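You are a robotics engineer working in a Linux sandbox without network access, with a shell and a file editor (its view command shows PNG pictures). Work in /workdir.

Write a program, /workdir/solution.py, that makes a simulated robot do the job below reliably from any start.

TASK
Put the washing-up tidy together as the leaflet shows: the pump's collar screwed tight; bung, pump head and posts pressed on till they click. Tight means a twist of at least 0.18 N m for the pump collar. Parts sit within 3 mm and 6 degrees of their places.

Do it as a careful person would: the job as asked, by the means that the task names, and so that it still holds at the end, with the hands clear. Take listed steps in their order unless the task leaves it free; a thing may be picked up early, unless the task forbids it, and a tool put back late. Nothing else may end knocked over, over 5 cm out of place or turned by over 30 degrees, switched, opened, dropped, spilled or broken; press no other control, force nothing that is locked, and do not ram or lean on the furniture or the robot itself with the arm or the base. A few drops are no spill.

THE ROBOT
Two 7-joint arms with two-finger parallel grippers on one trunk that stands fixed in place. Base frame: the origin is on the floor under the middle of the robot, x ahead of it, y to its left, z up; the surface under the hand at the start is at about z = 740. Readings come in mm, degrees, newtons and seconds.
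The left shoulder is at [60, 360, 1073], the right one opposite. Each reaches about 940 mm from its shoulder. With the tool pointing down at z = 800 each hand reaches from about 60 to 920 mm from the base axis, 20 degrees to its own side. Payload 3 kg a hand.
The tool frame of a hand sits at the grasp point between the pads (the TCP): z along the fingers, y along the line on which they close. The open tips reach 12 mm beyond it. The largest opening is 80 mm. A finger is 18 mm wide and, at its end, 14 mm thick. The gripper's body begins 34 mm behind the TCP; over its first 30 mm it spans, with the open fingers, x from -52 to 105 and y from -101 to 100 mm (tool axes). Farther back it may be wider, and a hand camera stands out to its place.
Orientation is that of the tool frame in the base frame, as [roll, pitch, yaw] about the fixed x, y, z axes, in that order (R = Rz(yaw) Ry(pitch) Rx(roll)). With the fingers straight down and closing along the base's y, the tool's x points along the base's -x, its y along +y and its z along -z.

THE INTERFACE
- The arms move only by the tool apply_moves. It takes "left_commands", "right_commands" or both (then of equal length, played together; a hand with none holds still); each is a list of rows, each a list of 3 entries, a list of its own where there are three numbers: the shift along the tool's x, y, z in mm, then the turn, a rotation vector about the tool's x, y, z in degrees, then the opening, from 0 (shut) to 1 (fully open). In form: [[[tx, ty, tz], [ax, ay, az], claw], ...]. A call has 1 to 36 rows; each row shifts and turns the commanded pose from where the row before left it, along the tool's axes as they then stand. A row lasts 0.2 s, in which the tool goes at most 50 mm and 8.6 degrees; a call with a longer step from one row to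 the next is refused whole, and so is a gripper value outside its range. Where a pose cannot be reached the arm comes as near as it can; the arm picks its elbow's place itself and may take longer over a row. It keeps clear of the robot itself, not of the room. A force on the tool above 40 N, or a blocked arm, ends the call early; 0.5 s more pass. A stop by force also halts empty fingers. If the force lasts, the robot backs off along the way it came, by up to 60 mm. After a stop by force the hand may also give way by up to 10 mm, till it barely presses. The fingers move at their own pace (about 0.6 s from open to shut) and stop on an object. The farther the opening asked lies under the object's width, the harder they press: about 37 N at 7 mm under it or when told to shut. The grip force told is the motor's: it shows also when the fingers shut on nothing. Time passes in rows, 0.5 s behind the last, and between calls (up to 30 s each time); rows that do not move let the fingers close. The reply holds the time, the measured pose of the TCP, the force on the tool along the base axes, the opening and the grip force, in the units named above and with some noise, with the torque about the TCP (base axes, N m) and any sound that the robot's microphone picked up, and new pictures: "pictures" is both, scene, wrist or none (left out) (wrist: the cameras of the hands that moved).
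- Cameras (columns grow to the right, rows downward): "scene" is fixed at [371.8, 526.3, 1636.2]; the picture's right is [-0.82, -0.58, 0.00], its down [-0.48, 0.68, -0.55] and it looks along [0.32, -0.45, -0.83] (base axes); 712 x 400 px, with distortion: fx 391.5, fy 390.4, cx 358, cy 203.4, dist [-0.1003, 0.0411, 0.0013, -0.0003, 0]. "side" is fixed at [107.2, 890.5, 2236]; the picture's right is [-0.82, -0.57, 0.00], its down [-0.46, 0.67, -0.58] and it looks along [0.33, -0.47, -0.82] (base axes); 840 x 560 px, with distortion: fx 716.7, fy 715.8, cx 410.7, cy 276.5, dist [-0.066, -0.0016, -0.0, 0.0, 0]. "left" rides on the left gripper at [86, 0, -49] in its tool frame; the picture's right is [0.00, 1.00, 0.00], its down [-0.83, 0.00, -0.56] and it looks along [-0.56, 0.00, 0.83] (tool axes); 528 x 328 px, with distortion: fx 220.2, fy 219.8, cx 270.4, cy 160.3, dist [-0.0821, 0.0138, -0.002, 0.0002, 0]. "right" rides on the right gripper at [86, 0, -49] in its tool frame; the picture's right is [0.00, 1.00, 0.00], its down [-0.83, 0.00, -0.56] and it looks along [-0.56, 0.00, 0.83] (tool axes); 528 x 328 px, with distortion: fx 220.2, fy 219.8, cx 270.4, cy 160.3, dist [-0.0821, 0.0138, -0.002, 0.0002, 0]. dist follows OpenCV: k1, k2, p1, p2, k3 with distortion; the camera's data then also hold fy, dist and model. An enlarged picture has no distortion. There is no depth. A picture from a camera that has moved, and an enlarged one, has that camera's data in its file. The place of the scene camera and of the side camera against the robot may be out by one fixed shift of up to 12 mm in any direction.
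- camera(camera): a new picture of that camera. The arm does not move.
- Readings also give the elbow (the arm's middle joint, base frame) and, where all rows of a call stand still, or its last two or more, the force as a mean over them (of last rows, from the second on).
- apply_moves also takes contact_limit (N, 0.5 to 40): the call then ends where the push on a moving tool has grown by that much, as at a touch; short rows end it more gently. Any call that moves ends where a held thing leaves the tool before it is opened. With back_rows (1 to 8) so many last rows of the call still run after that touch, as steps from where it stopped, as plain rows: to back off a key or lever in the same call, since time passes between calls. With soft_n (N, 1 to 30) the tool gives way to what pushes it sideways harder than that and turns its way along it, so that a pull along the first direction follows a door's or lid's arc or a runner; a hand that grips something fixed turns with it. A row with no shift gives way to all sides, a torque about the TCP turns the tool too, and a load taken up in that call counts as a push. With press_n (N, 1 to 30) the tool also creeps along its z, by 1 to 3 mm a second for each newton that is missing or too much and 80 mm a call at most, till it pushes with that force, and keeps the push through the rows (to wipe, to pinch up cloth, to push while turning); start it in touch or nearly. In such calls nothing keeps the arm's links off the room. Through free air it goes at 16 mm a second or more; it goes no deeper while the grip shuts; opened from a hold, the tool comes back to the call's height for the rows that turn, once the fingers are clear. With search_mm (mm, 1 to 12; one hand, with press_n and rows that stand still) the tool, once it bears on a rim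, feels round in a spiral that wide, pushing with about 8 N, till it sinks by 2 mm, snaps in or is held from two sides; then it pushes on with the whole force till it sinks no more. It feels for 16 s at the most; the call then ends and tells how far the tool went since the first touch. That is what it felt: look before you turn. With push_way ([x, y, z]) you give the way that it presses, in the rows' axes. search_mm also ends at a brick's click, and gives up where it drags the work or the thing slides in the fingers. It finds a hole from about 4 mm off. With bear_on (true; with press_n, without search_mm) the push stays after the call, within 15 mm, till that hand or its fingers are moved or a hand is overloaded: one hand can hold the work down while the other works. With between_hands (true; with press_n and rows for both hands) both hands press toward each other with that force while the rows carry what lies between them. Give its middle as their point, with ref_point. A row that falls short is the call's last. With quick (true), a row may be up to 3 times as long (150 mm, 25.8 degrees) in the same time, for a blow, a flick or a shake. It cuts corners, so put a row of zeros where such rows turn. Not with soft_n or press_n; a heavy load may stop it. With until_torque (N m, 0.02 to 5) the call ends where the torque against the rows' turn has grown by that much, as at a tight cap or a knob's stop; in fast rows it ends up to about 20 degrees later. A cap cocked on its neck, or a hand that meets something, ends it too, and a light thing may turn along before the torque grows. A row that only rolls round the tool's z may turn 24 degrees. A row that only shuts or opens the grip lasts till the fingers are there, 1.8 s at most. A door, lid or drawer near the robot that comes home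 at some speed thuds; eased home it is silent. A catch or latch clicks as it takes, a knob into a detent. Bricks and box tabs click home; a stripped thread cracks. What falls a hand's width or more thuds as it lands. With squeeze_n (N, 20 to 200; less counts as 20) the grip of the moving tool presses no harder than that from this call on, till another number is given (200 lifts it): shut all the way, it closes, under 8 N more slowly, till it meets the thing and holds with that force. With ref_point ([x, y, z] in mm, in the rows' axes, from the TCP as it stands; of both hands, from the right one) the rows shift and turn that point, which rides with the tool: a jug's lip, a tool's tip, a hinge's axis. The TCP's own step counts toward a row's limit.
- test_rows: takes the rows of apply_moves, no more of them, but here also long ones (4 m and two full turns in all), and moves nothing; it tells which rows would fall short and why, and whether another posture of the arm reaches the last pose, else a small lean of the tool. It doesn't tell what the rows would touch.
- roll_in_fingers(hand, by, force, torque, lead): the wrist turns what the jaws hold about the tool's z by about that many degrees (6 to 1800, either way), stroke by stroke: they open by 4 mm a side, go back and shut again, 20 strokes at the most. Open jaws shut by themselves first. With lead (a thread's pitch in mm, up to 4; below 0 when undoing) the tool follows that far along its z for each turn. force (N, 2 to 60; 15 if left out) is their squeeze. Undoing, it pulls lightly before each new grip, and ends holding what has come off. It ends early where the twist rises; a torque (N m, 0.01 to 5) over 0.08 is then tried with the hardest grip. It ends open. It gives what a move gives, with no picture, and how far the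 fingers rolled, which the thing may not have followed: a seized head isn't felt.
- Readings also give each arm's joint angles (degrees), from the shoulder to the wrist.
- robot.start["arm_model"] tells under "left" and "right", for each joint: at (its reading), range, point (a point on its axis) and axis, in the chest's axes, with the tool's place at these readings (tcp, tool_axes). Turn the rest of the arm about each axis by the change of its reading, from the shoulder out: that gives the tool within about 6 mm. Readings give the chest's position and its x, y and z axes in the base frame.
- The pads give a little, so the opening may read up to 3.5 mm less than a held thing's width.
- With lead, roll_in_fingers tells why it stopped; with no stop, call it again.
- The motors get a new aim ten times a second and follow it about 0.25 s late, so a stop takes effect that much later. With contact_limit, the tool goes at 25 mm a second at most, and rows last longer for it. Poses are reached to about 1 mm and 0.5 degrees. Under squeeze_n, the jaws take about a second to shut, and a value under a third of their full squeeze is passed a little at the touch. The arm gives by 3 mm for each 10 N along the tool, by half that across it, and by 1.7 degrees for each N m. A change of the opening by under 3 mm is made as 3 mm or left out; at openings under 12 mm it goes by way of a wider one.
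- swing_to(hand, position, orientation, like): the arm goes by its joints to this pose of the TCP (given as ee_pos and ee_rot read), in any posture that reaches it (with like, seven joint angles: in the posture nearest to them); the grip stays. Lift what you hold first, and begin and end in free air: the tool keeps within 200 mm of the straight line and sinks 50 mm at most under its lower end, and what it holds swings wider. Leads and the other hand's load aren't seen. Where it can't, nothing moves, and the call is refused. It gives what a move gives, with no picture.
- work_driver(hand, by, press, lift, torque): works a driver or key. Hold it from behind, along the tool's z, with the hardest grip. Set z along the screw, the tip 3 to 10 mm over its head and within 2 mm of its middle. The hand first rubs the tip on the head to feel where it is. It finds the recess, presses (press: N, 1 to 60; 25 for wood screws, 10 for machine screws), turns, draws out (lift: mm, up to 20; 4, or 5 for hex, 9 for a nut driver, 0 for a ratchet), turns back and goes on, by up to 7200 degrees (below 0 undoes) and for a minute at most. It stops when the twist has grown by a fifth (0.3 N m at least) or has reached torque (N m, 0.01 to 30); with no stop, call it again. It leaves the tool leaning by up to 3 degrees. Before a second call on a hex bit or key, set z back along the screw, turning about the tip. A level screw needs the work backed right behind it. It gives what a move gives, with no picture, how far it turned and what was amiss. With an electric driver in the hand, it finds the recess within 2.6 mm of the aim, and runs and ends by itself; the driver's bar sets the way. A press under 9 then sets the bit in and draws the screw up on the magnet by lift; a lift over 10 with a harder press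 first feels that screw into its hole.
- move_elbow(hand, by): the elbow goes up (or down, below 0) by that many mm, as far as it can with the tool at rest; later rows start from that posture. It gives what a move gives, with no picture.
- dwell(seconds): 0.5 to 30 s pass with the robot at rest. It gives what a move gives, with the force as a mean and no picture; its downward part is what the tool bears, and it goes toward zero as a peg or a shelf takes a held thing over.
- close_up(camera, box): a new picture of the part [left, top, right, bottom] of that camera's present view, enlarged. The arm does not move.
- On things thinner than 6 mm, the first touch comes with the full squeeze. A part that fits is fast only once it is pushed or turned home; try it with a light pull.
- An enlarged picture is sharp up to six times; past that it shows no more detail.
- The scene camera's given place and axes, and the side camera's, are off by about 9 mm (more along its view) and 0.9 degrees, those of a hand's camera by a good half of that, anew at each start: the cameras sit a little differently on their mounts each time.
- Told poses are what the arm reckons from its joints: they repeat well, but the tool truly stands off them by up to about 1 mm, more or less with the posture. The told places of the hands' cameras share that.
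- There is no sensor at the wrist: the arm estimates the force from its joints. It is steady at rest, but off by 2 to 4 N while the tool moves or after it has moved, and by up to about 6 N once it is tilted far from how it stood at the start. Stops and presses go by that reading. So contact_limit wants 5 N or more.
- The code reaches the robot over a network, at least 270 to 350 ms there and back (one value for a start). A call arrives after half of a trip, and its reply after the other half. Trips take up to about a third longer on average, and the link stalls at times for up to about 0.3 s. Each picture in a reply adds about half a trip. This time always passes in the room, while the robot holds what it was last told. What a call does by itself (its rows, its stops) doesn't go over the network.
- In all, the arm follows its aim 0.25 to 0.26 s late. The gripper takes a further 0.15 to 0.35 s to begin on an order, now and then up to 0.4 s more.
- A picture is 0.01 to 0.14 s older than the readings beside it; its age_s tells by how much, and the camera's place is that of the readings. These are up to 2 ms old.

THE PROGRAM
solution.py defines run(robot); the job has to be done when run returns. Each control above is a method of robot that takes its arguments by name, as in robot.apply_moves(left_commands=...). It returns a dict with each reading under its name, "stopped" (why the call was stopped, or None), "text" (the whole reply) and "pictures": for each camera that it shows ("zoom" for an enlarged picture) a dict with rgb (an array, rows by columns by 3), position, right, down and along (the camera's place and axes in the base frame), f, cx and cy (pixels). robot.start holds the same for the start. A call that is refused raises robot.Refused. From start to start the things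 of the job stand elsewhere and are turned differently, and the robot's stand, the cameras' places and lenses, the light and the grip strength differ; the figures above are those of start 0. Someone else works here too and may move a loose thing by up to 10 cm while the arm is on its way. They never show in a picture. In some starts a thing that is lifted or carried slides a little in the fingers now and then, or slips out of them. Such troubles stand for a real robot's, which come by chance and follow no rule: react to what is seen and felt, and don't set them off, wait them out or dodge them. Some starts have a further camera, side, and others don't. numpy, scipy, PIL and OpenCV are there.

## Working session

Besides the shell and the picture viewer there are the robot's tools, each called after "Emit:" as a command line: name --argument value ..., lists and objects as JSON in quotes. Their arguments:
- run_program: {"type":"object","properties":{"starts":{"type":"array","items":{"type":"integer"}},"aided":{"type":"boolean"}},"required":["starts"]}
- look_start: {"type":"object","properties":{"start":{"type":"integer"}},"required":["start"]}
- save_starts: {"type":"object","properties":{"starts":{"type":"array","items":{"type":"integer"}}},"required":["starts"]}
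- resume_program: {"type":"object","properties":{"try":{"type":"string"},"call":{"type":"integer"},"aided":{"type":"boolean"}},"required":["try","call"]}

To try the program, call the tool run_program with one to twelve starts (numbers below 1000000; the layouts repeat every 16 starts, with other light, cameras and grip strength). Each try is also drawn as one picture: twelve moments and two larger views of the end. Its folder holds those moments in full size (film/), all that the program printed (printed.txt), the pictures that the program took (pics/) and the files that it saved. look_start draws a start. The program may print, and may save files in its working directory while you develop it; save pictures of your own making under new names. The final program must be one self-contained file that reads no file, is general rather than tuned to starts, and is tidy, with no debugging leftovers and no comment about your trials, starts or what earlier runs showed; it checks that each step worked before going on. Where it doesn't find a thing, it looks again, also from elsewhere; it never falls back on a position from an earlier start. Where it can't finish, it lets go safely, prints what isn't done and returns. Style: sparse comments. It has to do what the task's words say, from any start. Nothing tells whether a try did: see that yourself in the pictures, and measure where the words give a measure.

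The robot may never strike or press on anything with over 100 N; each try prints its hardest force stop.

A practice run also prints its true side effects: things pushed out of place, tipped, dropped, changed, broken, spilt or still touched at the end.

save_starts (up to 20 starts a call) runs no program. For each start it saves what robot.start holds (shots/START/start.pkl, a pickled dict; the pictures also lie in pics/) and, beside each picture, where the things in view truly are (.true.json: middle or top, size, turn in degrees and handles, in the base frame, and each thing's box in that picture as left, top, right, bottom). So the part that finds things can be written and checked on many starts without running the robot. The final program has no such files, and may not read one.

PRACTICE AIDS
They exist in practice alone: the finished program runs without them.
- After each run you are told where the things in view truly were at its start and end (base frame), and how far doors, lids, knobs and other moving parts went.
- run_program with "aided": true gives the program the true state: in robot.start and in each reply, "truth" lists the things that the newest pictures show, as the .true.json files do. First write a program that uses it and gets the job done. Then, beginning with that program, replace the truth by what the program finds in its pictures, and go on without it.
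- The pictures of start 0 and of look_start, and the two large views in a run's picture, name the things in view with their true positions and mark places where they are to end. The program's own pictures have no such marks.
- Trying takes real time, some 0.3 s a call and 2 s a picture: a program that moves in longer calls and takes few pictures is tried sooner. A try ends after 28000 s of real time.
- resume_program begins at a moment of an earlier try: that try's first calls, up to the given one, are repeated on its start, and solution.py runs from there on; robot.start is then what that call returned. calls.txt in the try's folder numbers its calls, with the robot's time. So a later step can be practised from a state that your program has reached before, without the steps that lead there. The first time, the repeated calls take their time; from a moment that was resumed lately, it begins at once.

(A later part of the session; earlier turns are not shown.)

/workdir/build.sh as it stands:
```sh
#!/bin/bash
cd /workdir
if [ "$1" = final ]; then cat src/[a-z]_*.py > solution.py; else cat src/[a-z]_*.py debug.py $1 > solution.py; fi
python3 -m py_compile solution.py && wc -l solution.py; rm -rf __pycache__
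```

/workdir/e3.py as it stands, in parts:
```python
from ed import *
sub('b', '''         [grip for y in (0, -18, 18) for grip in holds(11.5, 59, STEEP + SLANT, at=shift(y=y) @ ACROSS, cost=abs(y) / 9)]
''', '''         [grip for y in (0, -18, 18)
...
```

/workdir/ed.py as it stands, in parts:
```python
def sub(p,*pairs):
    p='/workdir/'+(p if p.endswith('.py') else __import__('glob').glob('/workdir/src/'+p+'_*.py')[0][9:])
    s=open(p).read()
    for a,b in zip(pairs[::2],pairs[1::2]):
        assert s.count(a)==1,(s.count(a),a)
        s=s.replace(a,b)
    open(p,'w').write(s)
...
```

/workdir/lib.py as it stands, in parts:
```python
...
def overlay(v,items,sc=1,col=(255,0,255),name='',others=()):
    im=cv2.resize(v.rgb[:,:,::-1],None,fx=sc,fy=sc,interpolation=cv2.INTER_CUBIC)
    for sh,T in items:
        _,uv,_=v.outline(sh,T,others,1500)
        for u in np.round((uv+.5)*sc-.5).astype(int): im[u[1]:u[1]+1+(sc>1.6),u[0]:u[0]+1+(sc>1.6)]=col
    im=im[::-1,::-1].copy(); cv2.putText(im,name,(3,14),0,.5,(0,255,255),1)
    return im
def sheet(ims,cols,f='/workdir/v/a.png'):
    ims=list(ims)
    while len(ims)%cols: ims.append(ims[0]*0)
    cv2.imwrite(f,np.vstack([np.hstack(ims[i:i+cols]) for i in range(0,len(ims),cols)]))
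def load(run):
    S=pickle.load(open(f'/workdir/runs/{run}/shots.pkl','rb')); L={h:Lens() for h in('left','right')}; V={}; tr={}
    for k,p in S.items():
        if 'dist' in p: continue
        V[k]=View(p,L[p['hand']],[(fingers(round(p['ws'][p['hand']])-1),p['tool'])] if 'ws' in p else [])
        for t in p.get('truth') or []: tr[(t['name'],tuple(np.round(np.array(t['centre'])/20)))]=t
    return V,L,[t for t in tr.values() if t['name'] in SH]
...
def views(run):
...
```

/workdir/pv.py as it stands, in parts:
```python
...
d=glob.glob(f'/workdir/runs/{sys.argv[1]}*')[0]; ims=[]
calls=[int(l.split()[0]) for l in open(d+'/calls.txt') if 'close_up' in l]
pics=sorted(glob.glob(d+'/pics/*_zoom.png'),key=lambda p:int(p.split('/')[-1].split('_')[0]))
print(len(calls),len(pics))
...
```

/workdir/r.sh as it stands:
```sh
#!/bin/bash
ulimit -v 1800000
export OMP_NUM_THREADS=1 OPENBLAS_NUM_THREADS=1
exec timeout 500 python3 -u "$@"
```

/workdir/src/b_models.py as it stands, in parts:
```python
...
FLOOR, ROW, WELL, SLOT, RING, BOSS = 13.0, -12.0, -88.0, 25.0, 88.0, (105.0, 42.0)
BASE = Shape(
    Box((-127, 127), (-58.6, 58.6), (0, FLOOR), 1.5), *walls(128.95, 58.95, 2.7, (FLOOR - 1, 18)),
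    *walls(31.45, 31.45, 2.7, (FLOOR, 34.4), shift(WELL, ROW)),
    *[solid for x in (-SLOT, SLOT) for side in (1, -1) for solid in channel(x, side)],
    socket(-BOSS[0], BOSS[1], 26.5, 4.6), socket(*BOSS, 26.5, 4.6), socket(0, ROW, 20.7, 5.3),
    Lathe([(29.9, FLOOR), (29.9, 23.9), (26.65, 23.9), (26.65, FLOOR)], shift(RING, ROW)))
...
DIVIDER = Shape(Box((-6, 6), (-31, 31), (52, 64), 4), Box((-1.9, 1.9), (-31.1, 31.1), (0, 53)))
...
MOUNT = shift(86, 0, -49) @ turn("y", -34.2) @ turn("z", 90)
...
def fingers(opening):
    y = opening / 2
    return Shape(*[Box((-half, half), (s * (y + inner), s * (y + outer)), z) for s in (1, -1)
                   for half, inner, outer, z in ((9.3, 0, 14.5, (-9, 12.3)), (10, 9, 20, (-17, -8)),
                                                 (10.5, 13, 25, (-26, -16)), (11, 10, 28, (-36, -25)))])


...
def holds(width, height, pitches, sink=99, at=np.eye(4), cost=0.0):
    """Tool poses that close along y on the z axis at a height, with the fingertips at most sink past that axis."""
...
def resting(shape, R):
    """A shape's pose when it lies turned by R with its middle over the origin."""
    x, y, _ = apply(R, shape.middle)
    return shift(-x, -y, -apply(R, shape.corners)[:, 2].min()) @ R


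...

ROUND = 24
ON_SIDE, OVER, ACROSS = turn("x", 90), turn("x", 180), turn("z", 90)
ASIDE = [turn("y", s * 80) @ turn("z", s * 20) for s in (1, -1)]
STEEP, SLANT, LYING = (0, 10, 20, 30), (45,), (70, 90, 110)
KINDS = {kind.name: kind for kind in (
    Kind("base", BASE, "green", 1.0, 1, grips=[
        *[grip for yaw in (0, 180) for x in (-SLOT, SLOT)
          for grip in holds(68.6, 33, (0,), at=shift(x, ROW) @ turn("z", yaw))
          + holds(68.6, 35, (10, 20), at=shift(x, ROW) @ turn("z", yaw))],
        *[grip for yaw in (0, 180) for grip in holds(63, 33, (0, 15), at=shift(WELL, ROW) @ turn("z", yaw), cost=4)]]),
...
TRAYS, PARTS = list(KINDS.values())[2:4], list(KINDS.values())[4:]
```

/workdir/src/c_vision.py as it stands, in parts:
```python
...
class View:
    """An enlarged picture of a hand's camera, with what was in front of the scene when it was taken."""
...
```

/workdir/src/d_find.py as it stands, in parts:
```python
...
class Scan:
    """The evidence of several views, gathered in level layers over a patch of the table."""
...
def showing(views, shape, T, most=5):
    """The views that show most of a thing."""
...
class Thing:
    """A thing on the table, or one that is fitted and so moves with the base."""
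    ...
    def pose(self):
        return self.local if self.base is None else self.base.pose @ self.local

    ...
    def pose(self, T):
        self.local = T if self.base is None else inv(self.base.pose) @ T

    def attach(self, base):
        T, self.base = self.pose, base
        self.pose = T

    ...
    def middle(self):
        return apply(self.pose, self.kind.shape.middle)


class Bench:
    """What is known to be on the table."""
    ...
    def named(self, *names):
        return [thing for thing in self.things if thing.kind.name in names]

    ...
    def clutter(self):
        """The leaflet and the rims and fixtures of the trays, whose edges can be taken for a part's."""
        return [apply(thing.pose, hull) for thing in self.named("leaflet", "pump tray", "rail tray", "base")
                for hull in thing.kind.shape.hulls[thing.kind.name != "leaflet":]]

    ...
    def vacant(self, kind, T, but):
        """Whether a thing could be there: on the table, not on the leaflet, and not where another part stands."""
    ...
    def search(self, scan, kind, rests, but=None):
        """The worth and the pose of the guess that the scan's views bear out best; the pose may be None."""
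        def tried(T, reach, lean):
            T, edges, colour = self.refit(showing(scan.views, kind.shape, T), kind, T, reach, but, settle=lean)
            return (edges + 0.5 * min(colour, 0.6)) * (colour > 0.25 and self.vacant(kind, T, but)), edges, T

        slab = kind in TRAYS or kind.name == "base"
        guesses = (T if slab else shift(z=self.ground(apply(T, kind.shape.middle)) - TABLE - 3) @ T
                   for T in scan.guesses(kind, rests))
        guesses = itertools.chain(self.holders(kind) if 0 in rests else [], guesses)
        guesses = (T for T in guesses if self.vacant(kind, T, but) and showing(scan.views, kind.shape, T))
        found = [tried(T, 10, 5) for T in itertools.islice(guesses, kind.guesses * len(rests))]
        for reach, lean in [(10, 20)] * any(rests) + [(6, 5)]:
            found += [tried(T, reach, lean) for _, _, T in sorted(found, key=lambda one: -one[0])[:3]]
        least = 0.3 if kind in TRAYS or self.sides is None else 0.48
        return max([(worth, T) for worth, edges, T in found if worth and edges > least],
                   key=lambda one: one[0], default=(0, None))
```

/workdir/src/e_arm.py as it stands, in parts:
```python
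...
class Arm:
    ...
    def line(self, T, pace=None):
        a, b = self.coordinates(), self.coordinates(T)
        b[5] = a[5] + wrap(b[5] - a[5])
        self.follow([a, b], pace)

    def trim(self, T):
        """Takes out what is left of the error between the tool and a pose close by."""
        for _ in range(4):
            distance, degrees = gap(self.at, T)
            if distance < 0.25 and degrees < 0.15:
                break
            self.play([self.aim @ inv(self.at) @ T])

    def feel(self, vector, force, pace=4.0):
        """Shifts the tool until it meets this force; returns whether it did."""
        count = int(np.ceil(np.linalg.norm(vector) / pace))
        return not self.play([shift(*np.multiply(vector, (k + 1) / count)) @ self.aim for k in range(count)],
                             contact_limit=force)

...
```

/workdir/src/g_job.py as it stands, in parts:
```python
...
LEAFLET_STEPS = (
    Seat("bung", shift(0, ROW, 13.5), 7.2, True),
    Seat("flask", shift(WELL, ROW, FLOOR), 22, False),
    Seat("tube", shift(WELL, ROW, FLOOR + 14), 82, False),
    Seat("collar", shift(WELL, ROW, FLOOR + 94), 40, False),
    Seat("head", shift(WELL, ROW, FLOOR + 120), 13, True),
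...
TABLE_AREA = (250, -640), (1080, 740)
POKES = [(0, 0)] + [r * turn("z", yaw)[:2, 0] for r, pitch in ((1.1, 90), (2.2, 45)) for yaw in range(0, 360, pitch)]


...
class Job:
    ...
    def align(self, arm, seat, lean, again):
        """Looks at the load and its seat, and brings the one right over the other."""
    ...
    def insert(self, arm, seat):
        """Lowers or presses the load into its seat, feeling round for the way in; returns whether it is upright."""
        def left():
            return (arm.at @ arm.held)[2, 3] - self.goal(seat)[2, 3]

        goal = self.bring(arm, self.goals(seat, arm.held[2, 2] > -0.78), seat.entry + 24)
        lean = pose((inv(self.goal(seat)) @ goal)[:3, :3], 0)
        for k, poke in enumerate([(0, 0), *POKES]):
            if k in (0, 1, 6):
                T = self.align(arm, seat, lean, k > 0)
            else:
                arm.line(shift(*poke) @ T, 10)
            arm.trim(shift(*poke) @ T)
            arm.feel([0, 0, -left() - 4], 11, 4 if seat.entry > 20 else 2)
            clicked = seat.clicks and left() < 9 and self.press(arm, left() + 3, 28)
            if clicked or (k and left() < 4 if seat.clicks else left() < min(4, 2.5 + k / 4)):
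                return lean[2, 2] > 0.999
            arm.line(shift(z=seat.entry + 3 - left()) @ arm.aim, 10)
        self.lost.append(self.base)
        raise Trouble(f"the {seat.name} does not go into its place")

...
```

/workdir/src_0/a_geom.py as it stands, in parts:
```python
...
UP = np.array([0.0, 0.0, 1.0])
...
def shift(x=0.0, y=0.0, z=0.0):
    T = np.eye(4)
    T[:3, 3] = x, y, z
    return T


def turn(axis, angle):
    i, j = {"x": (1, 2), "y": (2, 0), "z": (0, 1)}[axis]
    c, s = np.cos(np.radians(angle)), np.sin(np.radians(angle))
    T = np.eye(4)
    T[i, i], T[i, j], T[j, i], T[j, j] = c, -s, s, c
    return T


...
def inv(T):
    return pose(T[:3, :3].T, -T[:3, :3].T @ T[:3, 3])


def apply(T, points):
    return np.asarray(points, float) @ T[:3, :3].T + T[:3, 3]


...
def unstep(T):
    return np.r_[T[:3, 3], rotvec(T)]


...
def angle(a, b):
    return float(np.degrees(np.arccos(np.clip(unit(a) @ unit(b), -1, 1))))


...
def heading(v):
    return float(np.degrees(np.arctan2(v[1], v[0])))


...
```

View /workdir/v/a.png

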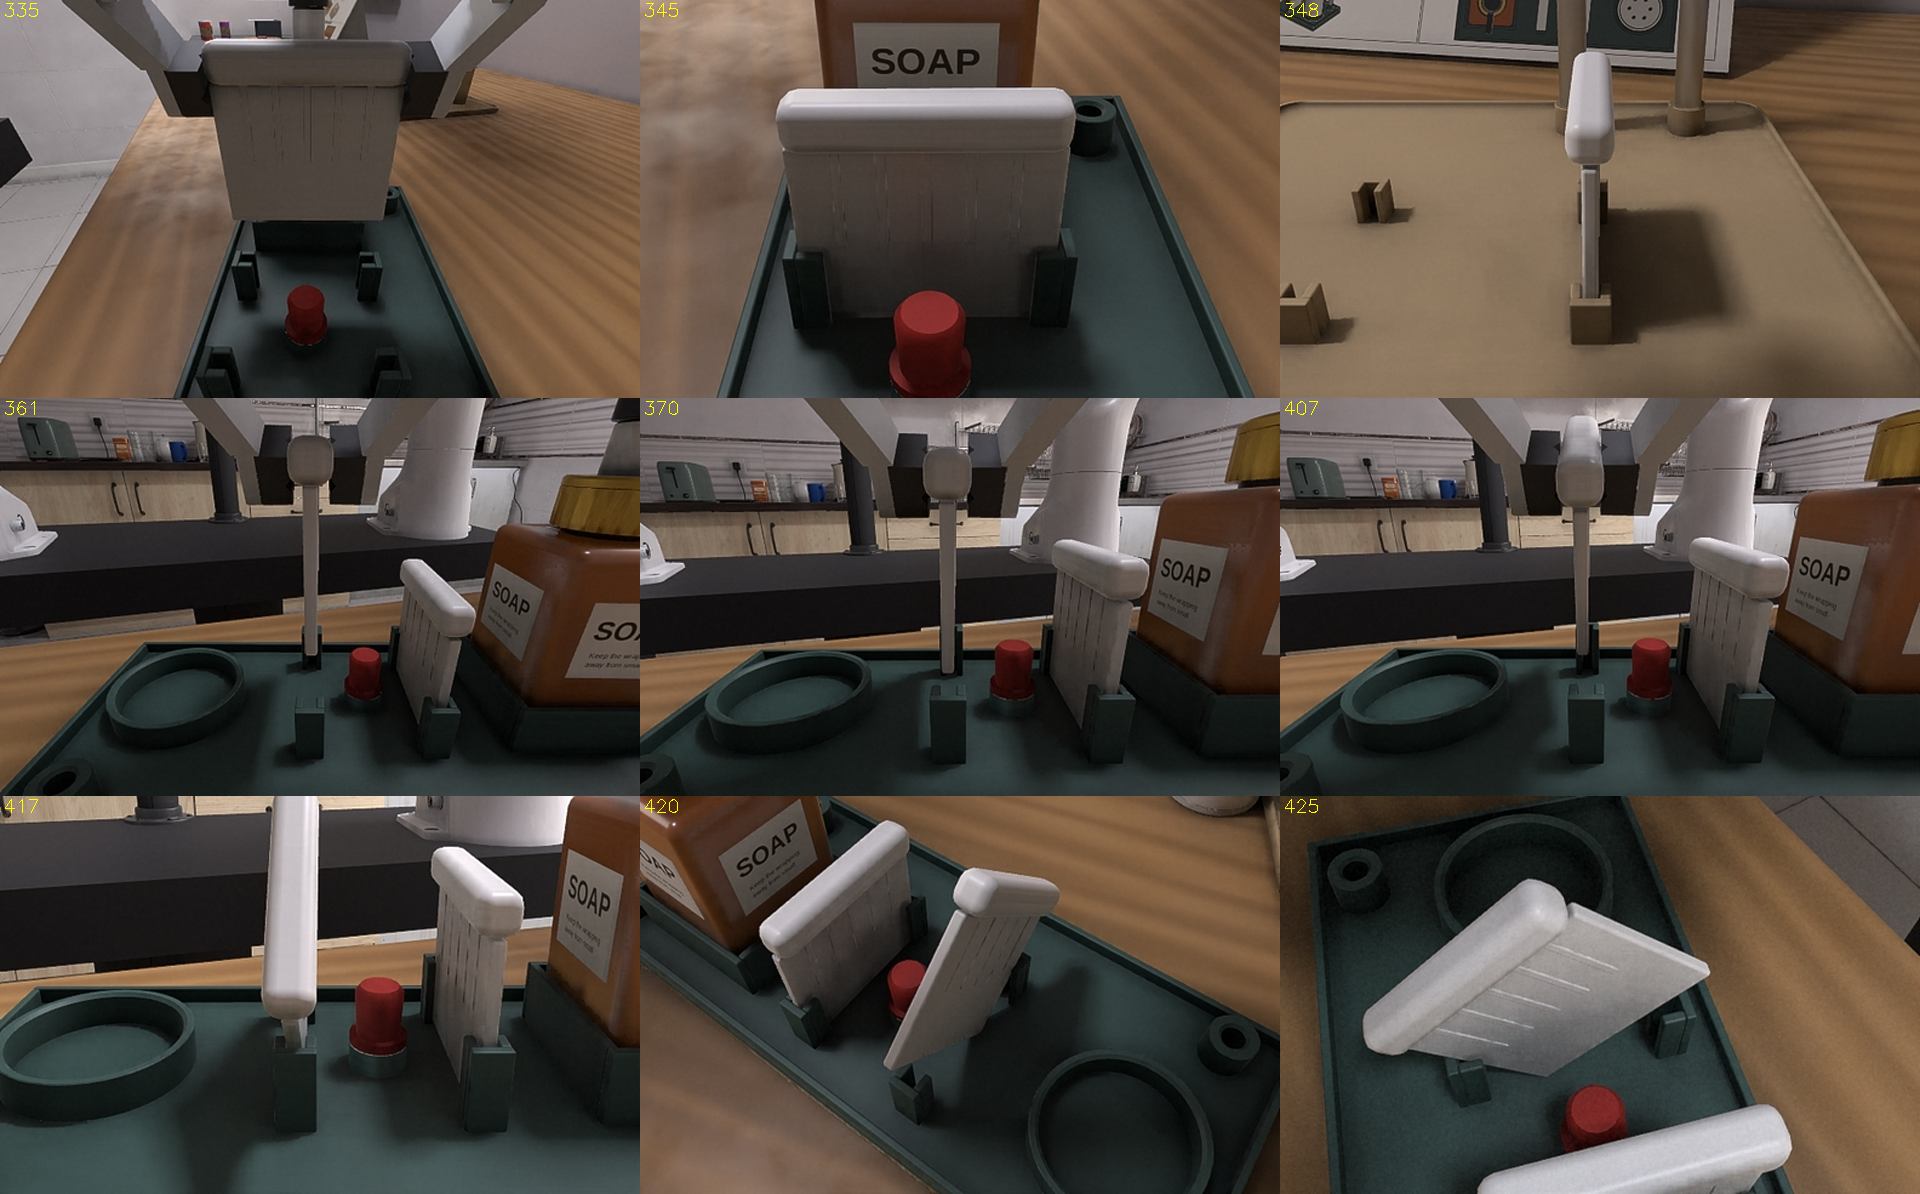

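```bash
cd /workdir && cat > st.py <<'E'
import glob,re,sys,collections
out=collections.defaultdict(list)
for f in sorted(glob.glob('runs/0[3-9]*/log.txt')):
    if int(f[5:8])<int(sys.argv[1]): continue
    w=None; n=None
    for l in open(f):
        m=re.search(r' pick (\w+)<.*Move\(([\d.]+) (\w+) w(\d+) <[^>]* t([\d.]+)',l)
        if m: w=(m.group(1),int(m.group(4))); t=float(m.group(5))
        if re.search(r' insert (left|right) ',l): n=0
        if n is not None and '~ apply 11' in l: n+=1
        if n is not None and (' insert = ' in l or 'TROUBLE' in l):
            out[w].append((n,f[5:-8],t,'TROUBLE' in l)); n=None
for k,v in sorted(out.items()):
    print(k,len(v),collections.Counter(x[0] for x in v if not x[3]),[x[:3] for x in v if x[0]>1])
E
python3 st.py 36
```

```text
('bar', 18) 24 Counter({1: 11, 5: 1, 2: 1}) [(5, '038_start20', 13.7), (2, '043_start65', 7.9)]
('bung', 14) 35 Counter({1: 20}) []
('collar', 36) 36 Counter({1: 16}) [(14, '038_start20', 0.0), (14, '038_start20', 0.0), (14, '038_start20', 0.0), (14, '038_start20', 0.2), (14, '038_start20', 0.2), (14, '038_start20', 0.2), (14, '038_start20', 0.4), (14, '038_start20', 0.4), (14, '038_start20', 0.4)]
('cup', 52) 25 Counter({1: 15}) []
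('cup', 67) 1 Counter() []
('divider', 12) 5 Counter({1: 3}) []
('divider', 62) 51 Counter({1: 29, 4: 1}) [(4, '043_start65', 27.7), (14, '043_start69', 26.8)]
('flask', 28) 12 Counter({1: 3}) []
('flask', 56) 17 Counter({1: 13, 2: 2}) [(2, '041_start21', 0.0), (2, '043_start67', 0.2)]
('head', 17) 5 Counter({1: 3}) []
('head', 26) 22 Counter({1: 13, 2: 1}) [(2, '038_start26', 45.0)]
('post', 13) 56 Counter({1: 28, 2: 4}) [(2, '038_start20', 28.0), (2, '038_start26', 44.8), (2, '038_start27', 44.6), (2, '039_start23', 44.7)]
('tube', 15) 30 Counter({1: 16}) []
```

```bash
cd /workdir && cp solution.py final_045.py && ./build.sh && cat l.sh s.sh && grep -n "insert right divider\|insert left divider" runs/043_start69/log.txt
```

```text
2265 solution.py
#!/bin/bash
# l.sh RUN from to : compact log between call numbers
awk -v a=$2 -v b=$3 '$1+0>=a && $1+0<=b' /workdir/runs/$1*/log.txt | grep -v -e ' twist ' -e 'fetch = ' -e 'bring = ' ${X:+-e "$X"} | sed 's/  */ /g; s/stopped in row [0-9]* ([a-z]* hand): the force on the tool changed.*/TOUCH/; s/^ //' | cut -c1-${4:-170}
#!/bin/bash
# brief summary of a run's logs
for d in /workdir/runs/$1*; do echo "== $(basename $d): $(tail -1 $d/printed.txt)"; grep -e TROUBLE -e Traceback -e thud -e crack -e 'left the tool' -e 'limit' -e ' cpu ' -e 'test_rows' -e 'sight = False' -e 'height = None' -e '0 None' $d/log.txt | sed 's/  */ /g' | cut -c1-${2:-150} | head -${3:-14}; echo "swings $(grep -c ' swing \[' $d/log.txt) pokes $(grep -c '~ apply 11' $d/log.txt) picks $(grep -c 'pick =' $d/log.txt)"; done
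209: 327  664   insert right divider
231: 352  713   insert right divider
249: 376  765   insert right divider
282: 491  921   insert right divider
```

Emit:
run_program --starts '[203]' --aided true

```text
start 203: the program ran to its end; ended at 1079 s after 528 calls; force stops 0; side effects: none; picture: runs/047_start203/film.png
truly, at the start (base frame, mm): tidy base middle [685.0, 154.0, 758.0], turned 147.0 degrees; square soap flask middle [887.0, 204.0, 788.0], turned -151.0 degrees; pump tube middle [825.0, 400.0, 809.0], turned -90.0 degrees; sponge divider middle [694.0, -163.0, 777.0], turned -79.0 degrees; sponge divider middle [709.0, -241.0, 777.0], turned -79.0 degrees; brush holder middle [676.0, -50.0, 779.0], turned 161.0 degrees; bamboo bar middle [621.0, -217.0, 758.0], turned -79.0 degrees; pump collar middle [707.0, 509.0, 754.0], turned -113.0 degrees; pump head middle [697.0, 445.0, 759.0], turned -90.0 degrees; drain bung middle [801.0, 446.0, 754.0], turned -90.0 degrees; rail post middle [815.0, -210.0, 827.0], turned -79.0 degrees; rail post middle [826.0, -264.0, 827.0], turned -79.0 degrees; rail insert middle [716.0, -199.0, 749.0], turned -79.0 degrees; tidy leaflet middle [1015.0, -75.0, 873.0], turned -90.0 degrees; pump insert middle [750.0, 450.0, 785.0], turned -90.0 degrees
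truly, at the end (base frame, mm): tidy base middle [489.0, 62.0, 758.0], turned -105.0 degrees; square soap flask middle [500.0, 150.0, 801.0], turned 74.0 degrees; pump tube middle [500.0, 150.0, 827.0], turned 137.0 degrees; sponge divider middle [483.0, 89.0, 785.0], turned -105.0 degrees; sponge divider middle [471.0, 41.0, 785.0], turned 75.0 degrees; brush holder middle [455.0, -20.0, 792.0], turned 139.0 degrees; bamboo bar middle [529.0, 51.0, 908.0], turned -105.0 degrees; pump collar middle [500.0, 150.0, 847.0], turned 153.0 degrees; pump head middle [488.0, 153.0, 887.0], turned -104.0 degrees; drain bung middle [477.0, 65.0, 767.0], turned -29.0 degrees; rail post middle [502.0, -51.0, 836.0], turned 33.0 degrees; rail post middle [556.0, 152.0, 836.0], turned -30.0 degrees; pump insert middle [750.0, 450.0, 785.0], turned -90.0 degrees
Trying again: the bung has to be taken another way
Trying again: the hand missed the flask
The tidy is assembled.
```

```bash
cd /workdir && grep -n "fit_part [56]\|fit_part 7" runs/047_start203/log.txt; awk '/fit_part 5/,/fit_part 7/' runs/047_start203/log.txt | sed 's/  */ /g' | cut -c1-200; echo ======; ./l.sh 043_start69 345 500 200 | head -70
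```

```text
223: 336  726 fit_part 5
246: 363  780 fit_part 6
275: 412  857 fit_part 7
 336 726 fit_part 5
 336 726 fetch divider
 336 726 fitting = (Move(7.2 right w62 <696.3 -161.4 800.0 t20.0 y-77.2> -> <483.2 88.9 753.0 t0.0 y75.0>) True) 
 336 726 fitting = (None True) [2s]
 336 726 pick divider<696.2 -161.4 745.0 t0.0 y102.8> Move(7.2 right w62 <696.3 -161.4 800.0 t20.0 y-77.2> -> <483.2 88.9 753.0 t0.0 y75.0>)
 341 742 refit divider 0.82/0.37 moved [ 0.5 2.2 -0. -0. -0. -1.7]
 341 742 sight = True divider<694.0 -161.4 745.0 t0.0 y101.1> truth-est [-0. -1.6 0.6] tilt 0 dyaw -0.1 
 343 746 ~ apply 9 [ 696.6 -170.2 827.2] F [-0.7, 0.1, 0.7] T -0.03 w 76.0 
 348 753 ~ apply 9 [ 694. -161.6 800.2] F [-0.5, 0.8, -0.5] T -0.06 w 76.0 
 350 758 pick = None w 61.6 j [-18 46 35 101 -8 39 -87] 
 350 758 fetch = right [5s]
 350 758 insert right divider
 350 758 bring right (<483.2 88.9 753.0 t0.0 y-105.0>) 48
 352 764 bring = <483.2 88.9 753.0 t0.0 y75.0> 
 353 764 inspect = v71 divider<484.2 90.4 800.9 t1.1 y75.2> held [ 1.2 -0.4 -1.7 -0.1 -1.2 0. ] m 0.82 truth-est [-0.9 -1.8 1.7] tilt 0 dyaw -0.2 
 353 764 refit base 0.71/0.66 moved [-0.5 0.6 0. 0. 0. 0. ]
 353 764 sight = True base<488.9 62.0 740.0 t0.0 y-105.0> truth-est [-0.9 0. -0.5] tilt 0 dyaw -0.0 
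 355 769 ~ apply 8 [483.6 89. 837.1] F [-0.3, 0.0, -0.2] T -0.06 w 61.6 
 360 775 ~ apply 11 [483.5 90. 808.4] F [-1.8, 1.9, 2.2] T -0.17 w 61.6 
 360 775 insert = True 
 362 780 secure 5
 363 780 height = -0.10 divider<483.7 89.3 752.9 t0.7 y74.9> m 0.86 truth-est [-0.5 -1. 0.7] tilt 0 dyaw 0.1 
 363 780 fit_part = True [6s]
 363 780 fit_part 6
 363 780 fetch divider
 363 780 fitting = (Move(20.5 right w12 <693.1 -243.4 804.0 t30.0 y-168.3> -> <470.9 40.9 753.0 t0.0 y75.0>) True) [3s]
 363 780 pick divider<710.7 -239.7 745.0 t0.0 y-78.2> Move(20.5 right w12 <693.1 -243.4 804.0 t30.0 y-168.3> -> <470.9 40.9 753.0 t0.0 y75.0>)
 366 788 refit divider 0.85/0.64 moved [ 1. 0.7 0. 0. -0. -0.2]
 366 788 sight = True divider<711.7 -240.6 745.0 t0.0 y-78.4> truth-est [-2.7 -0.4 0.6] tilt 0 dyaw -0.6 
 368 792 ~ apply 9 [ 679.9 -247.8 828.5] F [-0.3, 0.2, -0.2] T -0.08 w 26.2 
 373 799 ~ apply 9 [ 693.3 -243.8 803.6] F [-1.2, -0.6, 0.1] T -0.02 w 26.2 
 375 803 pick = None w 11.8 j [ 8 34 2 124 1 -8 -3] 
 375 803 fetch = right [3s]
 375 803 insert right divider
 375 803 bring right (<470.9 40.9 753.0 t0.0 y-105.0>) 48
 378 814 bring = <470.9 40.9 753.0 t0.0 y75.0> 
 379 814 inspect = v74 divider<471.9 41.9 800.8 t0.1 y74.9> held [ 0.8 0. 0. -0. -0.4 0.2] m 0.88 truth-est [ 2.2 -0.9 0.8] tilt 0 dyaw 0.1 
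 379 814 refit base 0.70/0.68 moved [-0.5 -1.4 0. 0. 0. -0.1]
 379 814 sight = True base<487.7 62.8 740.0 t0.0 y-105.1> truth-est [ 0.3 -0.8 -0.5] tilt 0 dyaw 0.1 
 381 819 ~ apply 8 [487.9 37. 839.1] F [-1.0, 0.5, 1.4] T 0.05 w 11.8 
 386 824 ~ apply 11 [487.5 36.9 835.6] F [-0.3, 1.1, 1.5] T 0.02 w 11.8 stopped in row 3 (right hand): the force on the tool changed by as muc
 388 826 inspect = v75 divider<469.8 42.6 779.4 t0.1 y74.6> held [ 1. -0.2 -0. -0. -0.3 -0.1] m 0.79 truth-est [ 2.3 -1.6 1.2] tilt 0 dyaw 0.4 
 388 826 refit base 0.71/0.66 moved [ 0.1 -0.2 0. 0. 0. -0. ]
 388 826 sight = True base<487.5 62.8 740.0 t0.0 y-105.1> truth-est [ 0.5 -0.8 -0.5] tilt 0 dyaw 0.1 
 390 829 ~ apply 8 [487.1 36.4 838.6] F [-0.1, 1.1, 1.0] T -0.07 w 11.8 
 395 835 ~ apply 11 [487.9 36.2 835.5] F [-0.6, 2.1, 1.3] T -0.01 w 11.8 stopped in row 3 (right hand): the force on the tool changed by as muc
 402 844 ~ apply 11 [487.8 36.7 835.8] F [0.6, 1.0, 0.8] T -0.09 w 11.8 stopped in row 3 (right hand): the force on the tool changed by as muc
 409 853 ~ apply 11 [486.4 37.1 811.6] F [-0.8, 1.8, 1.4] T 0.03 w 11.8 stopped in row 8 (right hand): the force on the tool changed by as muc
 409 853 insert = True 
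 411 857 secure 6
 412 857 height = -0.44 divider<469.4 41.7 752.6 t0.6 y74.8> m 0.97 truth-est [ 1.3 -0.5 1. ] tilt 0 dyaw 0.2 
 412 857 fit_part = True [5s]
 412 857 fit_part 7
======
345 702 ~ apply 9 [ 688. -300.9 822.1] F [0.0, -1.0, 2.0] T 0.25 w 75.4 
350 708 ~ apply 9 [ 688.2 -318.8 801. ] F [0.3, -0.3, 2.0] T 0.3 w 75.4 
352 713 pick = None w 61.4 j [ -5 42 20 100 -59 65 -43] 
352 713 insert right divider
352 713 bring right (<533.6 183.8 753.0 t0.0 y149.6>) 48
354 719 ~ apply [588.8 -13.6 905.9] F [0.3, 0.3, 1.4] T 0.05 w 0.0 thud stopped in row 23 (right hand): the held thing left the tool; the comm
354 719 TROUBLE the divider slipped out of the fingers
354 719 fell_in 6 divider<593.0 -19.1 848.9 t4.3 y-53.1>
354 719 fell_in = False 
354 719 seek divider<593.0 -19.1 848.9 t4.3 y-53.1>
362 735 search = (1.25 <605.3 -63.2 742.7 t84.7 y-72.5>) divider 
362 735 fit_part 6
362 735 fetch divider
362 735 fitting = (Move(20.8 right w62 <635.0 -109.3 758.6 t26.8 y-58.3> -> <533.6 183.8 753.0 t0.0 y-30.4>) True) 
362 735 pick divider<605.3 -63.2 742.7 t84.7 y-72.5> Move(20.8 right w62 <635.0 -109.3 758.6 t26.8 y-58.3> -> <533.6 183.8 753.0 t0.0 y-30.4>)
367 749 refit divider 0.57/0.73 moved [ 0.2 -0.6 2.5 -2.5 -0. 0.2]
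367 749 sight = True divider<606.2 -65.6 742.7 t84.7 y-70.0> truth-est [-1.1 1.3 -1.5] tilt 85 dyaw 13.0 
369 754 ~ apply 9 [ 645.8 -120.5 783.1] F [-1.2, -1.9, 0.4] T 0.36 w 76.2 
374 760 ~ apply 9 [ 637.9 -110.9 758.6] F [-0.4, -1.6, 0.7] T 0.26 w 76.2 
376 765 pick = None w 61.4 j [ -20 55 43 99 -13 48 -103] 
376 765 insert right divider
376 765 bring right (<533.6 183.8 753.0 t0.0 y149.6>) 48
379 772 inspect = v73 divider<532.6 182.7 800.0 t1.2 y-29.2> held [-0.4 -0.7 -0. -0.9 0.7 1.1] m 0.86 truth-est [ 0.7 1. -2.4] tilt 2 dyaw 0.2 
379 772 refit base 0.80/0.75 moved [-0.3 0.3 0. 0. 0. 0.1]
379 772 sight = True base<549.2 160.4 740.0 t0.0 y149.7> truth-est [-0.2 0.6 -0.5] tilt 0 dyaw 0.3 
381 777 ~ apply 8 [523.9 188.9 836.5] F [2.1, -1.8, 2.7] T 0.0 w 61.4 
386 783 ~ apply 11 [524.5 189.9 835.2] F [1.8, -2.8, 2.4] T 0.03 w 61.4 TOUCH
388 784 inspect = v74 divider<533.5 183.4 779.5 t0.2 y-30.0> held [-0.2 -0.6 0.1 -0.9 0.6 1.1] m 0.85 truth-est [ 0.4 0.7 -1.9] tilt 2 dyaw 0.0 
388 784 refit base 0.81/0.73 moved [ 0.1 -0.3 0. 0. 0. -0. ]
388 784 sight = True base<549.3 160.7 740.0 t0.0 y149.7> truth-est [-0.3 0.3 -0.5] tilt 0 dyaw 0.3 
390 787 ~ apply 8 [524.1 189. 836.1] F [1.9, -2.1, 1.3] T -0.03 w 61.4 
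395 793 ~ apply 11 [523.3 190.1 835. ] F [2.0, -1.3, 3.6] T 0.01 w 61.4 TOUCH
402 800 ~ apply 11 [524.8 190.3 835.2] F [2.0, -2.4, 3.2] T 0.06 w 61.4 TOUCH
409 808 ~ apply 11 [524.7 191. 835.3] F [2.1, -2.3, 3.5] T 0.04 w 61.4 TOUCH
416 816 ~ apply 11 [522.8 190.7 835. ] F [2.7, -1.5, 2.4] T -0.02 w 61.4 TOUCH
423 825 ~ apply 11 [524. 188.9 812.1] F [2.5, -2.5, 1.2] T -0.06 w 61.1 TOUCH
425 827 inspect = v75 divider<533.9 182.4 780.2 t0.2 y-30.4> held [-1.4 -0.6 0.1 -0.8 1.1 1.1] m 0.78 truth-est [ 0.1 0.5 -1.6] tilt 1 dyaw 0.4 
425 827 refit base 0.77/0.75 moved [0.2 0.4 0. 0. 0. 0. ]
425 827 sight = True base<548.9 160.5 740.0 t0.0 y149.7> truth-est [ 0.1 0.5 -0.5] tilt 0 dyaw 0.3 
427 830 ~ apply 8 [524.4 188.1 836.3] F [0.8, -2.3, 1.2] T -0.06 w 61.1 
432 836 ~ apply 11 [526.7 190.1 835.3] F [0.9, -1.5, 1.8] T 0.02 w 61.1 TOUCH
439 844 ~ apply 11 [525.5 191.4 835.1] F [1.7, -2.2, 3.7] T -0.03 w 61.1 TOUCH
446 852 ~ apply 11 [523.8 190.1 812. ] F [3.4, -3.7, 4.3] T -0.03 w 61.1 TOUCH
453 862 ~ apply 11 [523.6 190.4 811.9] F [2.6, -4.7, 3.2] T 0.08 w 61.1 TOUCH
460 872 ~ apply 11 [522.9 189.1 812.2] F [3.7, 0.2, 3.9] T -0.09 w 61.1 TOUCH
467 881 ~ apply 11 [522.6 188.1 835.2] F [2.8, -1.4, 1.0] T -0.03 w 61.1 TOUCH
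474 889 ~ apply 11 [523.7 186.6 836. ] F [1.0, -2.0, 2.7] T 0.22 w 61.1 TOUCH
481 898 ~ apply 11 [523.9 188.5 812.2] F [-0.2, -0.5, 3.2] T 0.13 w 61.1 TOUCH
482 900 TROUBLE the divider does not go into its place
482 900 seek base<548.9 160.5 740.0 t0.0 y149.7>
491 921 search = (1.02 <548.6 161.1 740.0 t0.0 y149.8>) base [4s]
491 921 fit_part 6
491 921 insert right divider
491 921 bring right (<533.0 184.0 753.0 t0.0 y149.8>) 48
496 938 inspect = v78 divider<534.9 183.5 798.9 t1.0 y-30.6> held [ 1.2 -0.3 -1.8 -0.4 0.3 0.5] m 0.99 truth-est [-0.3 -0.4 -0.3] tilt 2 dyaw -0.4 
496 938 refit base 0.83/0.78 moved [-0.5 0.3 0. 0. 0. 0.1]
496 938 sight = True base<548.9 160.6 740.0 t0.0 y149.9> truth-est [ 0.1 0.4 -0.5] tilt 0 dyaw 0.1 
498 942 ~ apply 8 [522.8 190.3 839. ] F [2.2, -1.9, 1.6] T 0.04 w 61.1 
```

```bash
cd /workdir && cat ed.py lib.py && cat runs/046_start203/pics/415_zoom.json | head -40 && grep -n "HOLDERS" -n src/*.py
```

```text
def sub(p,*pairs):
    p='/workdir/'+(p if p.endswith('.py') else __import__('glob').glob('/workdir/src/'+p+'_*.py')[0][9:])
    s=open(p).read()
    for a,b in zip(pairs[::2],pairs[1::2]):
        assert s.count(a)==1,(s.count(a),a)
        s=s.replace(a,b)
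    open(p,'w').write(s)
def between(p,a,b,new):
    p='/workdir/'+(p if p.endswith('.py') else __import__('glob').glob('/workdir/src/'+p+'_*.py')[0][9:])
    s=open(p).read(); assert s.count(a)==1,(s.count(a),a); i=s.index(a); j=s.index(b,i) if b else len(s)
    open(p,'w').write(s[:i]+new+s[j:])
import glob,pickle,json,time,os
os.environ['OMP_NUM_THREADS']='1'
exec(compile(''.join(open(f).read() for f in sorted(glob.glob('/workdir/src/[a-z]_*.py'))),'/workdir/v/all.py','exec'))
open('/workdir/v/all.py','w').write(''.join(open(f).read() for f in sorted(glob.glob('/workdir/src/[a-z]_*.py'))))
np.set_printoptions(suppress=True,precision=2,linewidth=200)
SH={'tidy base':BASE,'square soap flask':FLASK,'pump tube':TUBE,'sponge divider':DIVIDER,'brush holder':CUP,'bamboo bar':BAR,'pump collar':COLLAR,'pump head':HEAD,'drain bung':BUNG,'rail post':POST,'pump insert':PUMP_TRAY,'rail insert':RAIL_TRAY,'tidy leaflet':LEAFLET}
def overlay(v,items,sc=1,col=(255,0,255),name='',others=()):
    im=cv2.resize(v.rgb[:,:,::-1],None,fx=sc,fy=sc,interpolation=cv2.INTER_CUBIC)
    for sh,T in items:
        _,uv,_=v.outline(sh,T,others,1500)
        for u in np.round((uv+.5)*sc-.5).astype(int): im[u[1]:u[1]+1+(sc>1.6),u[0]:u[0]+1+(sc>1.6)]=col
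    im=im[::-1,::-1].copy(); cv2.putText(im,name,(3,14),0,.5,(0,255,255),1)
    return im
def sheet(ims,cols,f='/workdir/v/a.png'):
    ims=list(ims)
    while len(ims)%cols: ims.append(ims[0]*0)
    cv2.imwrite(f,np.vstack([np.hstack(ims[i:i+cols]) for i in range(0,len(ims),cols)]))
def load(run):
    S=pickle.load(open(f'/workdir/runs/{run}/shots.pkl','rb')); L={h:Lens() for h in('left','right')}; V={}; tr={}
    for k,p in S.items():
        if 'dist' in p: continue
        V[k]=View(p,L[p['hand']],[(fingers(round(p['ws'][p['hand']])-1),p['tool'])] if 'ws' in p else [])
        for t in p.get('truth') or []: tr[(t['name'],tuple(np.round(np.array(t['centre'])/20)))]=t
    return V,L,[t for t in tr.values() if t['name'] in SH]
def truepose(t,tilt=None):
    sh=SH[t['name']]; T=turn('z',t['yaw']); mid=sh.middle.copy()
    if t['name']=='pump head': mid=np.array([0,-13,14])
    if t['name']=='tidy leaflet': mid=np.array([0,0,133])
    if tilt is not None: T=T@tilt
    return shift(*(np.array(t['centre'])-T[:3,:3]@mid))@T
NM={'tidy base':'base','square soap flask':'flask','pump tube':'tube','sponge divider':'divider','brush holder':'cup','bamboo bar':'bar','pump collar':'collar','pump head':'head','drain bung':'bung','rail post':'post','pump insert':'pump tray','rail insert':'rail tray','tidy leaflet':'leaflet'}
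def views(run):
    out={}; f=open(glob.glob(f'/workdir/runs/{run}*')[0]+'/views.pkl','rb'); L={h:Lens() for h in('left','right')}
    while True:
        try: d=pickle.load(f)
        except EOFError: break
        d['pic']['rgb']=cv2.imdecode(d['jpg'],1); v=View(d['pic'],L[d['hand']],[(fingers(round(d['width'])),d['at'])]); v.d=d; v.n=len(out)+1; out[v.n]=v
        L[d['hand']].offset=d['offset']
        if d['wood'] is not None: L[d['hand']].wood=d['wood']
    return out,L
MN={v:k for k,v in NM.items()}
{"position": [580.3, -9.3, 831.0], "right": [-0.2645, -0.9644, 0.0065], "down": [-0.3365, 0.0986, 0.9366], "along": [-0.9038, 0.2455, -0.3506], "f": 275.7, "cx": 267.5, "cy": 135.4, "age_s": 0.014}src/b_models.py:49:HOLDERS = {"pump tray": {"tube": [shift(50, 76, 9)]},
src/d_find.py:179:        return [tray.pose @ T for tray in self.named(*HOLDERS) for T in HOLDERS[tray.kind.name].get(kind.name, [])]
```

```bash
cd /workdir && cp -r src src_1 && cat > e5.py <<'E'
from ed import *
sub('b', '''ROUND = 24
ON_SIDE''', '''ROUND = 24
# How a divider can lodge tilted in a slot of the base: by one corner, with the other on a guide.
LODGED = [shift(x, ROW, FLOOR + z) @ resting(DIVIDER, turn("x", s * tilt)) for x in (-SLOT, SLOT) for s in (1, -1)
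          for tilt, z in ((9, 14), (22, 0), (38, 0), (54, 0))]
ON_SIDE''',
'''for grip in holds(11.5, 59, STEEP + SLANT, at=shift(y=y) @ ACROSS, cost=abs(y) / 9)]''',
'''for grip in holds(11.5, 59, STEEP + SLANT, at=shift(y=y) @ ACROSS, cost=6 + abs(y) / 9)]''')
sub('d', '''        for reach, lean in [(10, 20)] * any(rests) + [(6, 5)]:
''', '''        if kind.shape is DIVIDER and any(rests):
            lodged = [base.pose @ T for base in self.named("base") for T in LODGED]
            found += [tried(T, 10, 10) for T in lodged if possible(T)]
        for reach, lean in [(10, 20)] * any(rests) + [(6, 5)]:
''', '''        guesses = (T for T in guesses if self.vacant(kind, T, but) and showing(scan.views, kind.shape, T))
        found = [tried(T, 10, 5) for T in itertools.islice(guesses, kind.guesses * len(rests))]
''', '''        found = [tried(T, 10, 5) for T in itertools.islice(filter(possible, guesses), kind.guesses * len(rests))]
''', '''        slab = kind in TRAYS or kind.name == "base"
        guesses = (T if slab''', '''        def possible(T):
            return self.vacant(kind, T, but) and showing(scan.views, kind.shape, T)

        slab = kind in TRAYS or kind.name == "base"
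        guesses = (T if slab''')
sub('g', '''POKES = [(0, 0)] + [r * turn("z", yaw)[:2, 0] for r, pitch in ((1.1, 90), (2.2, 45)) for yaw in range(0, 360, pitch)]
''', '''# Where a part feels for its seat; the jaws centre it along y, so it is more often off along x.
POKES = sorted(itertools.product((0, 1.1, -1.1, 2.2, -2.2, 3.3, -3.3), (0, 1, -1, 2, -2)),
               key=lambda poke: np.hypot(poke[0], 1.7 * poke[1]))[:19]
''', '''            if k in (0, 1, 6):
                T = self.align(arm, seat, lean, k > 0)
            else:
                arm.line(shift(*poke) @ T, 10)
            arm.trim(shift(*poke) @ T)
            arm.feel([0, 0, -left() - 4], 11, 4 if seat.entry > 20 else 2)
''', '''            T = self.align(arm, seat, lean, k > 0) if k in (0, 1, 6) else T
            over = shift(*apply(turn("z", heading(T[:, 1]) - 90), [*poke, 0])) @ T
            if any(poke):
                arm.line(over, 10)
            arm.trim(over)
            # A divider whose corner bears on a guide turns in the fingers under a firm push.
            if not (seat.name == "divider" and arm.feel([0, 0, -9], 7, 1.2)):
                arm.feel([0, 0, -left() - 4], 11, 4 if seat.entry > 20 else 2)
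''')
E
python3 e5.py && cat > t16.py <<'E'
from lib import *
V,L=views('047_start203')
d='/workdir/runs/046_start203'
calls=[int(l.split()[0]) for l in open(d+'/calls.txt') if 'close_up' in l]
pics=sorted(glob.glob(d+'/pics/*_zoom.png'),key=lambda p:int(p.split('/')[-1].split('_')[0]))
def view(n,hand):
    p=pics[calls.index(n)]; j=json.load(open(p[:-3]+'json')); j['rgb']=cv2.imread(p)[:,:,::-1]
    u,_,vt=np.linalg.svd(np.c_[j['right'],j['down'],j['along']]); at=pose(u@vt,j['position'])@inv(MOUNT)
    return View(j,L[hand],[(fingers(80),at)])
b=Bench(); base=Thing(KINDS['base'],shift(489,41,740)@turn('z',-106)); b.things=[base]
b.sides=np.array([[1,0,-1100.],[-1,0,380],[0,1,-700],[0,-1,-700]])
for s in LEAFLET_STEPS[:6]:
    t=Thing(KINDS[s.name],base.pose@(shift(z=-9*(s.name=='collar'))@s.place)); t.attach(base); b.things.append(t)
th=Thing(KINDS['divider'],base.pose@LEAFLET_STEPS[6].place)
for name,vs in (('near',[(444,'right'),(447,'right')]),('sweep',[(n,'left') for n in (450,451,452,453,456,457,458,459,462,463,464,465)]+[(n,'right') for n in (468,469,470,471,474,475,476,477,480,481,482,483)])):
    vs=[view(*v) for v in vs]; c=th.middle[:2]; t0=time.time()
    w,T=b.search(Scan(vs,c-180,c+180,b.clutter()),th.kind,range(2),th)
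    print(name,w,None if T is None else (apply(T,DIVIDER.middle),angle(T[:3,2],UP),unstep(inv(base.pose)@T)),time.time()-t0)
    if name=='near': ims=[overlay(v,[(DIVIDER,T),(BASE,base.pose)] if T is not None else [(BASE,base.pose)],1.3) for v in vs]
    else: ims+=[overlay(v,[(DIVIDER,T)] if T is not None else [],1.3) for v in showing(vs,DIVIDER,th.pose)[:2]]
ims=[cv2.resize(i,(686,426)) for i in ims]
sheet(ims,2)
print(POKES)
E
./r.sh t16.py
```

```text
near 0.9264099717528052 (array([473.57,  19.34, 797.12]), 40.688115746465705, array([ 24.03, -29.31,  33.31, -40.63,   2.2 ,   0.31])) 2.5171685218811035
sweep 1.1591946113622678 (array([477.99,  18.68, 797.18]), 43.32309652907036, array([ 23.87, -25.97,  34.34, -43.32,   0.63,  -1.55])) 8.354758977890015
[(0, 0), (1.1, 0), (-1.1, 0), (0, 1), (0, -1), (1.1, 1), (1.1, -1), (-1.1, 1), (-1.1, -1), (2.2, 0), (-2.2, 0), (2.2, 1), (2.2, -1), (-2.2, 1), (-2.2, -1), (3.3, 0), (-3.3, 0), (0, 2), (0, -2)]
```

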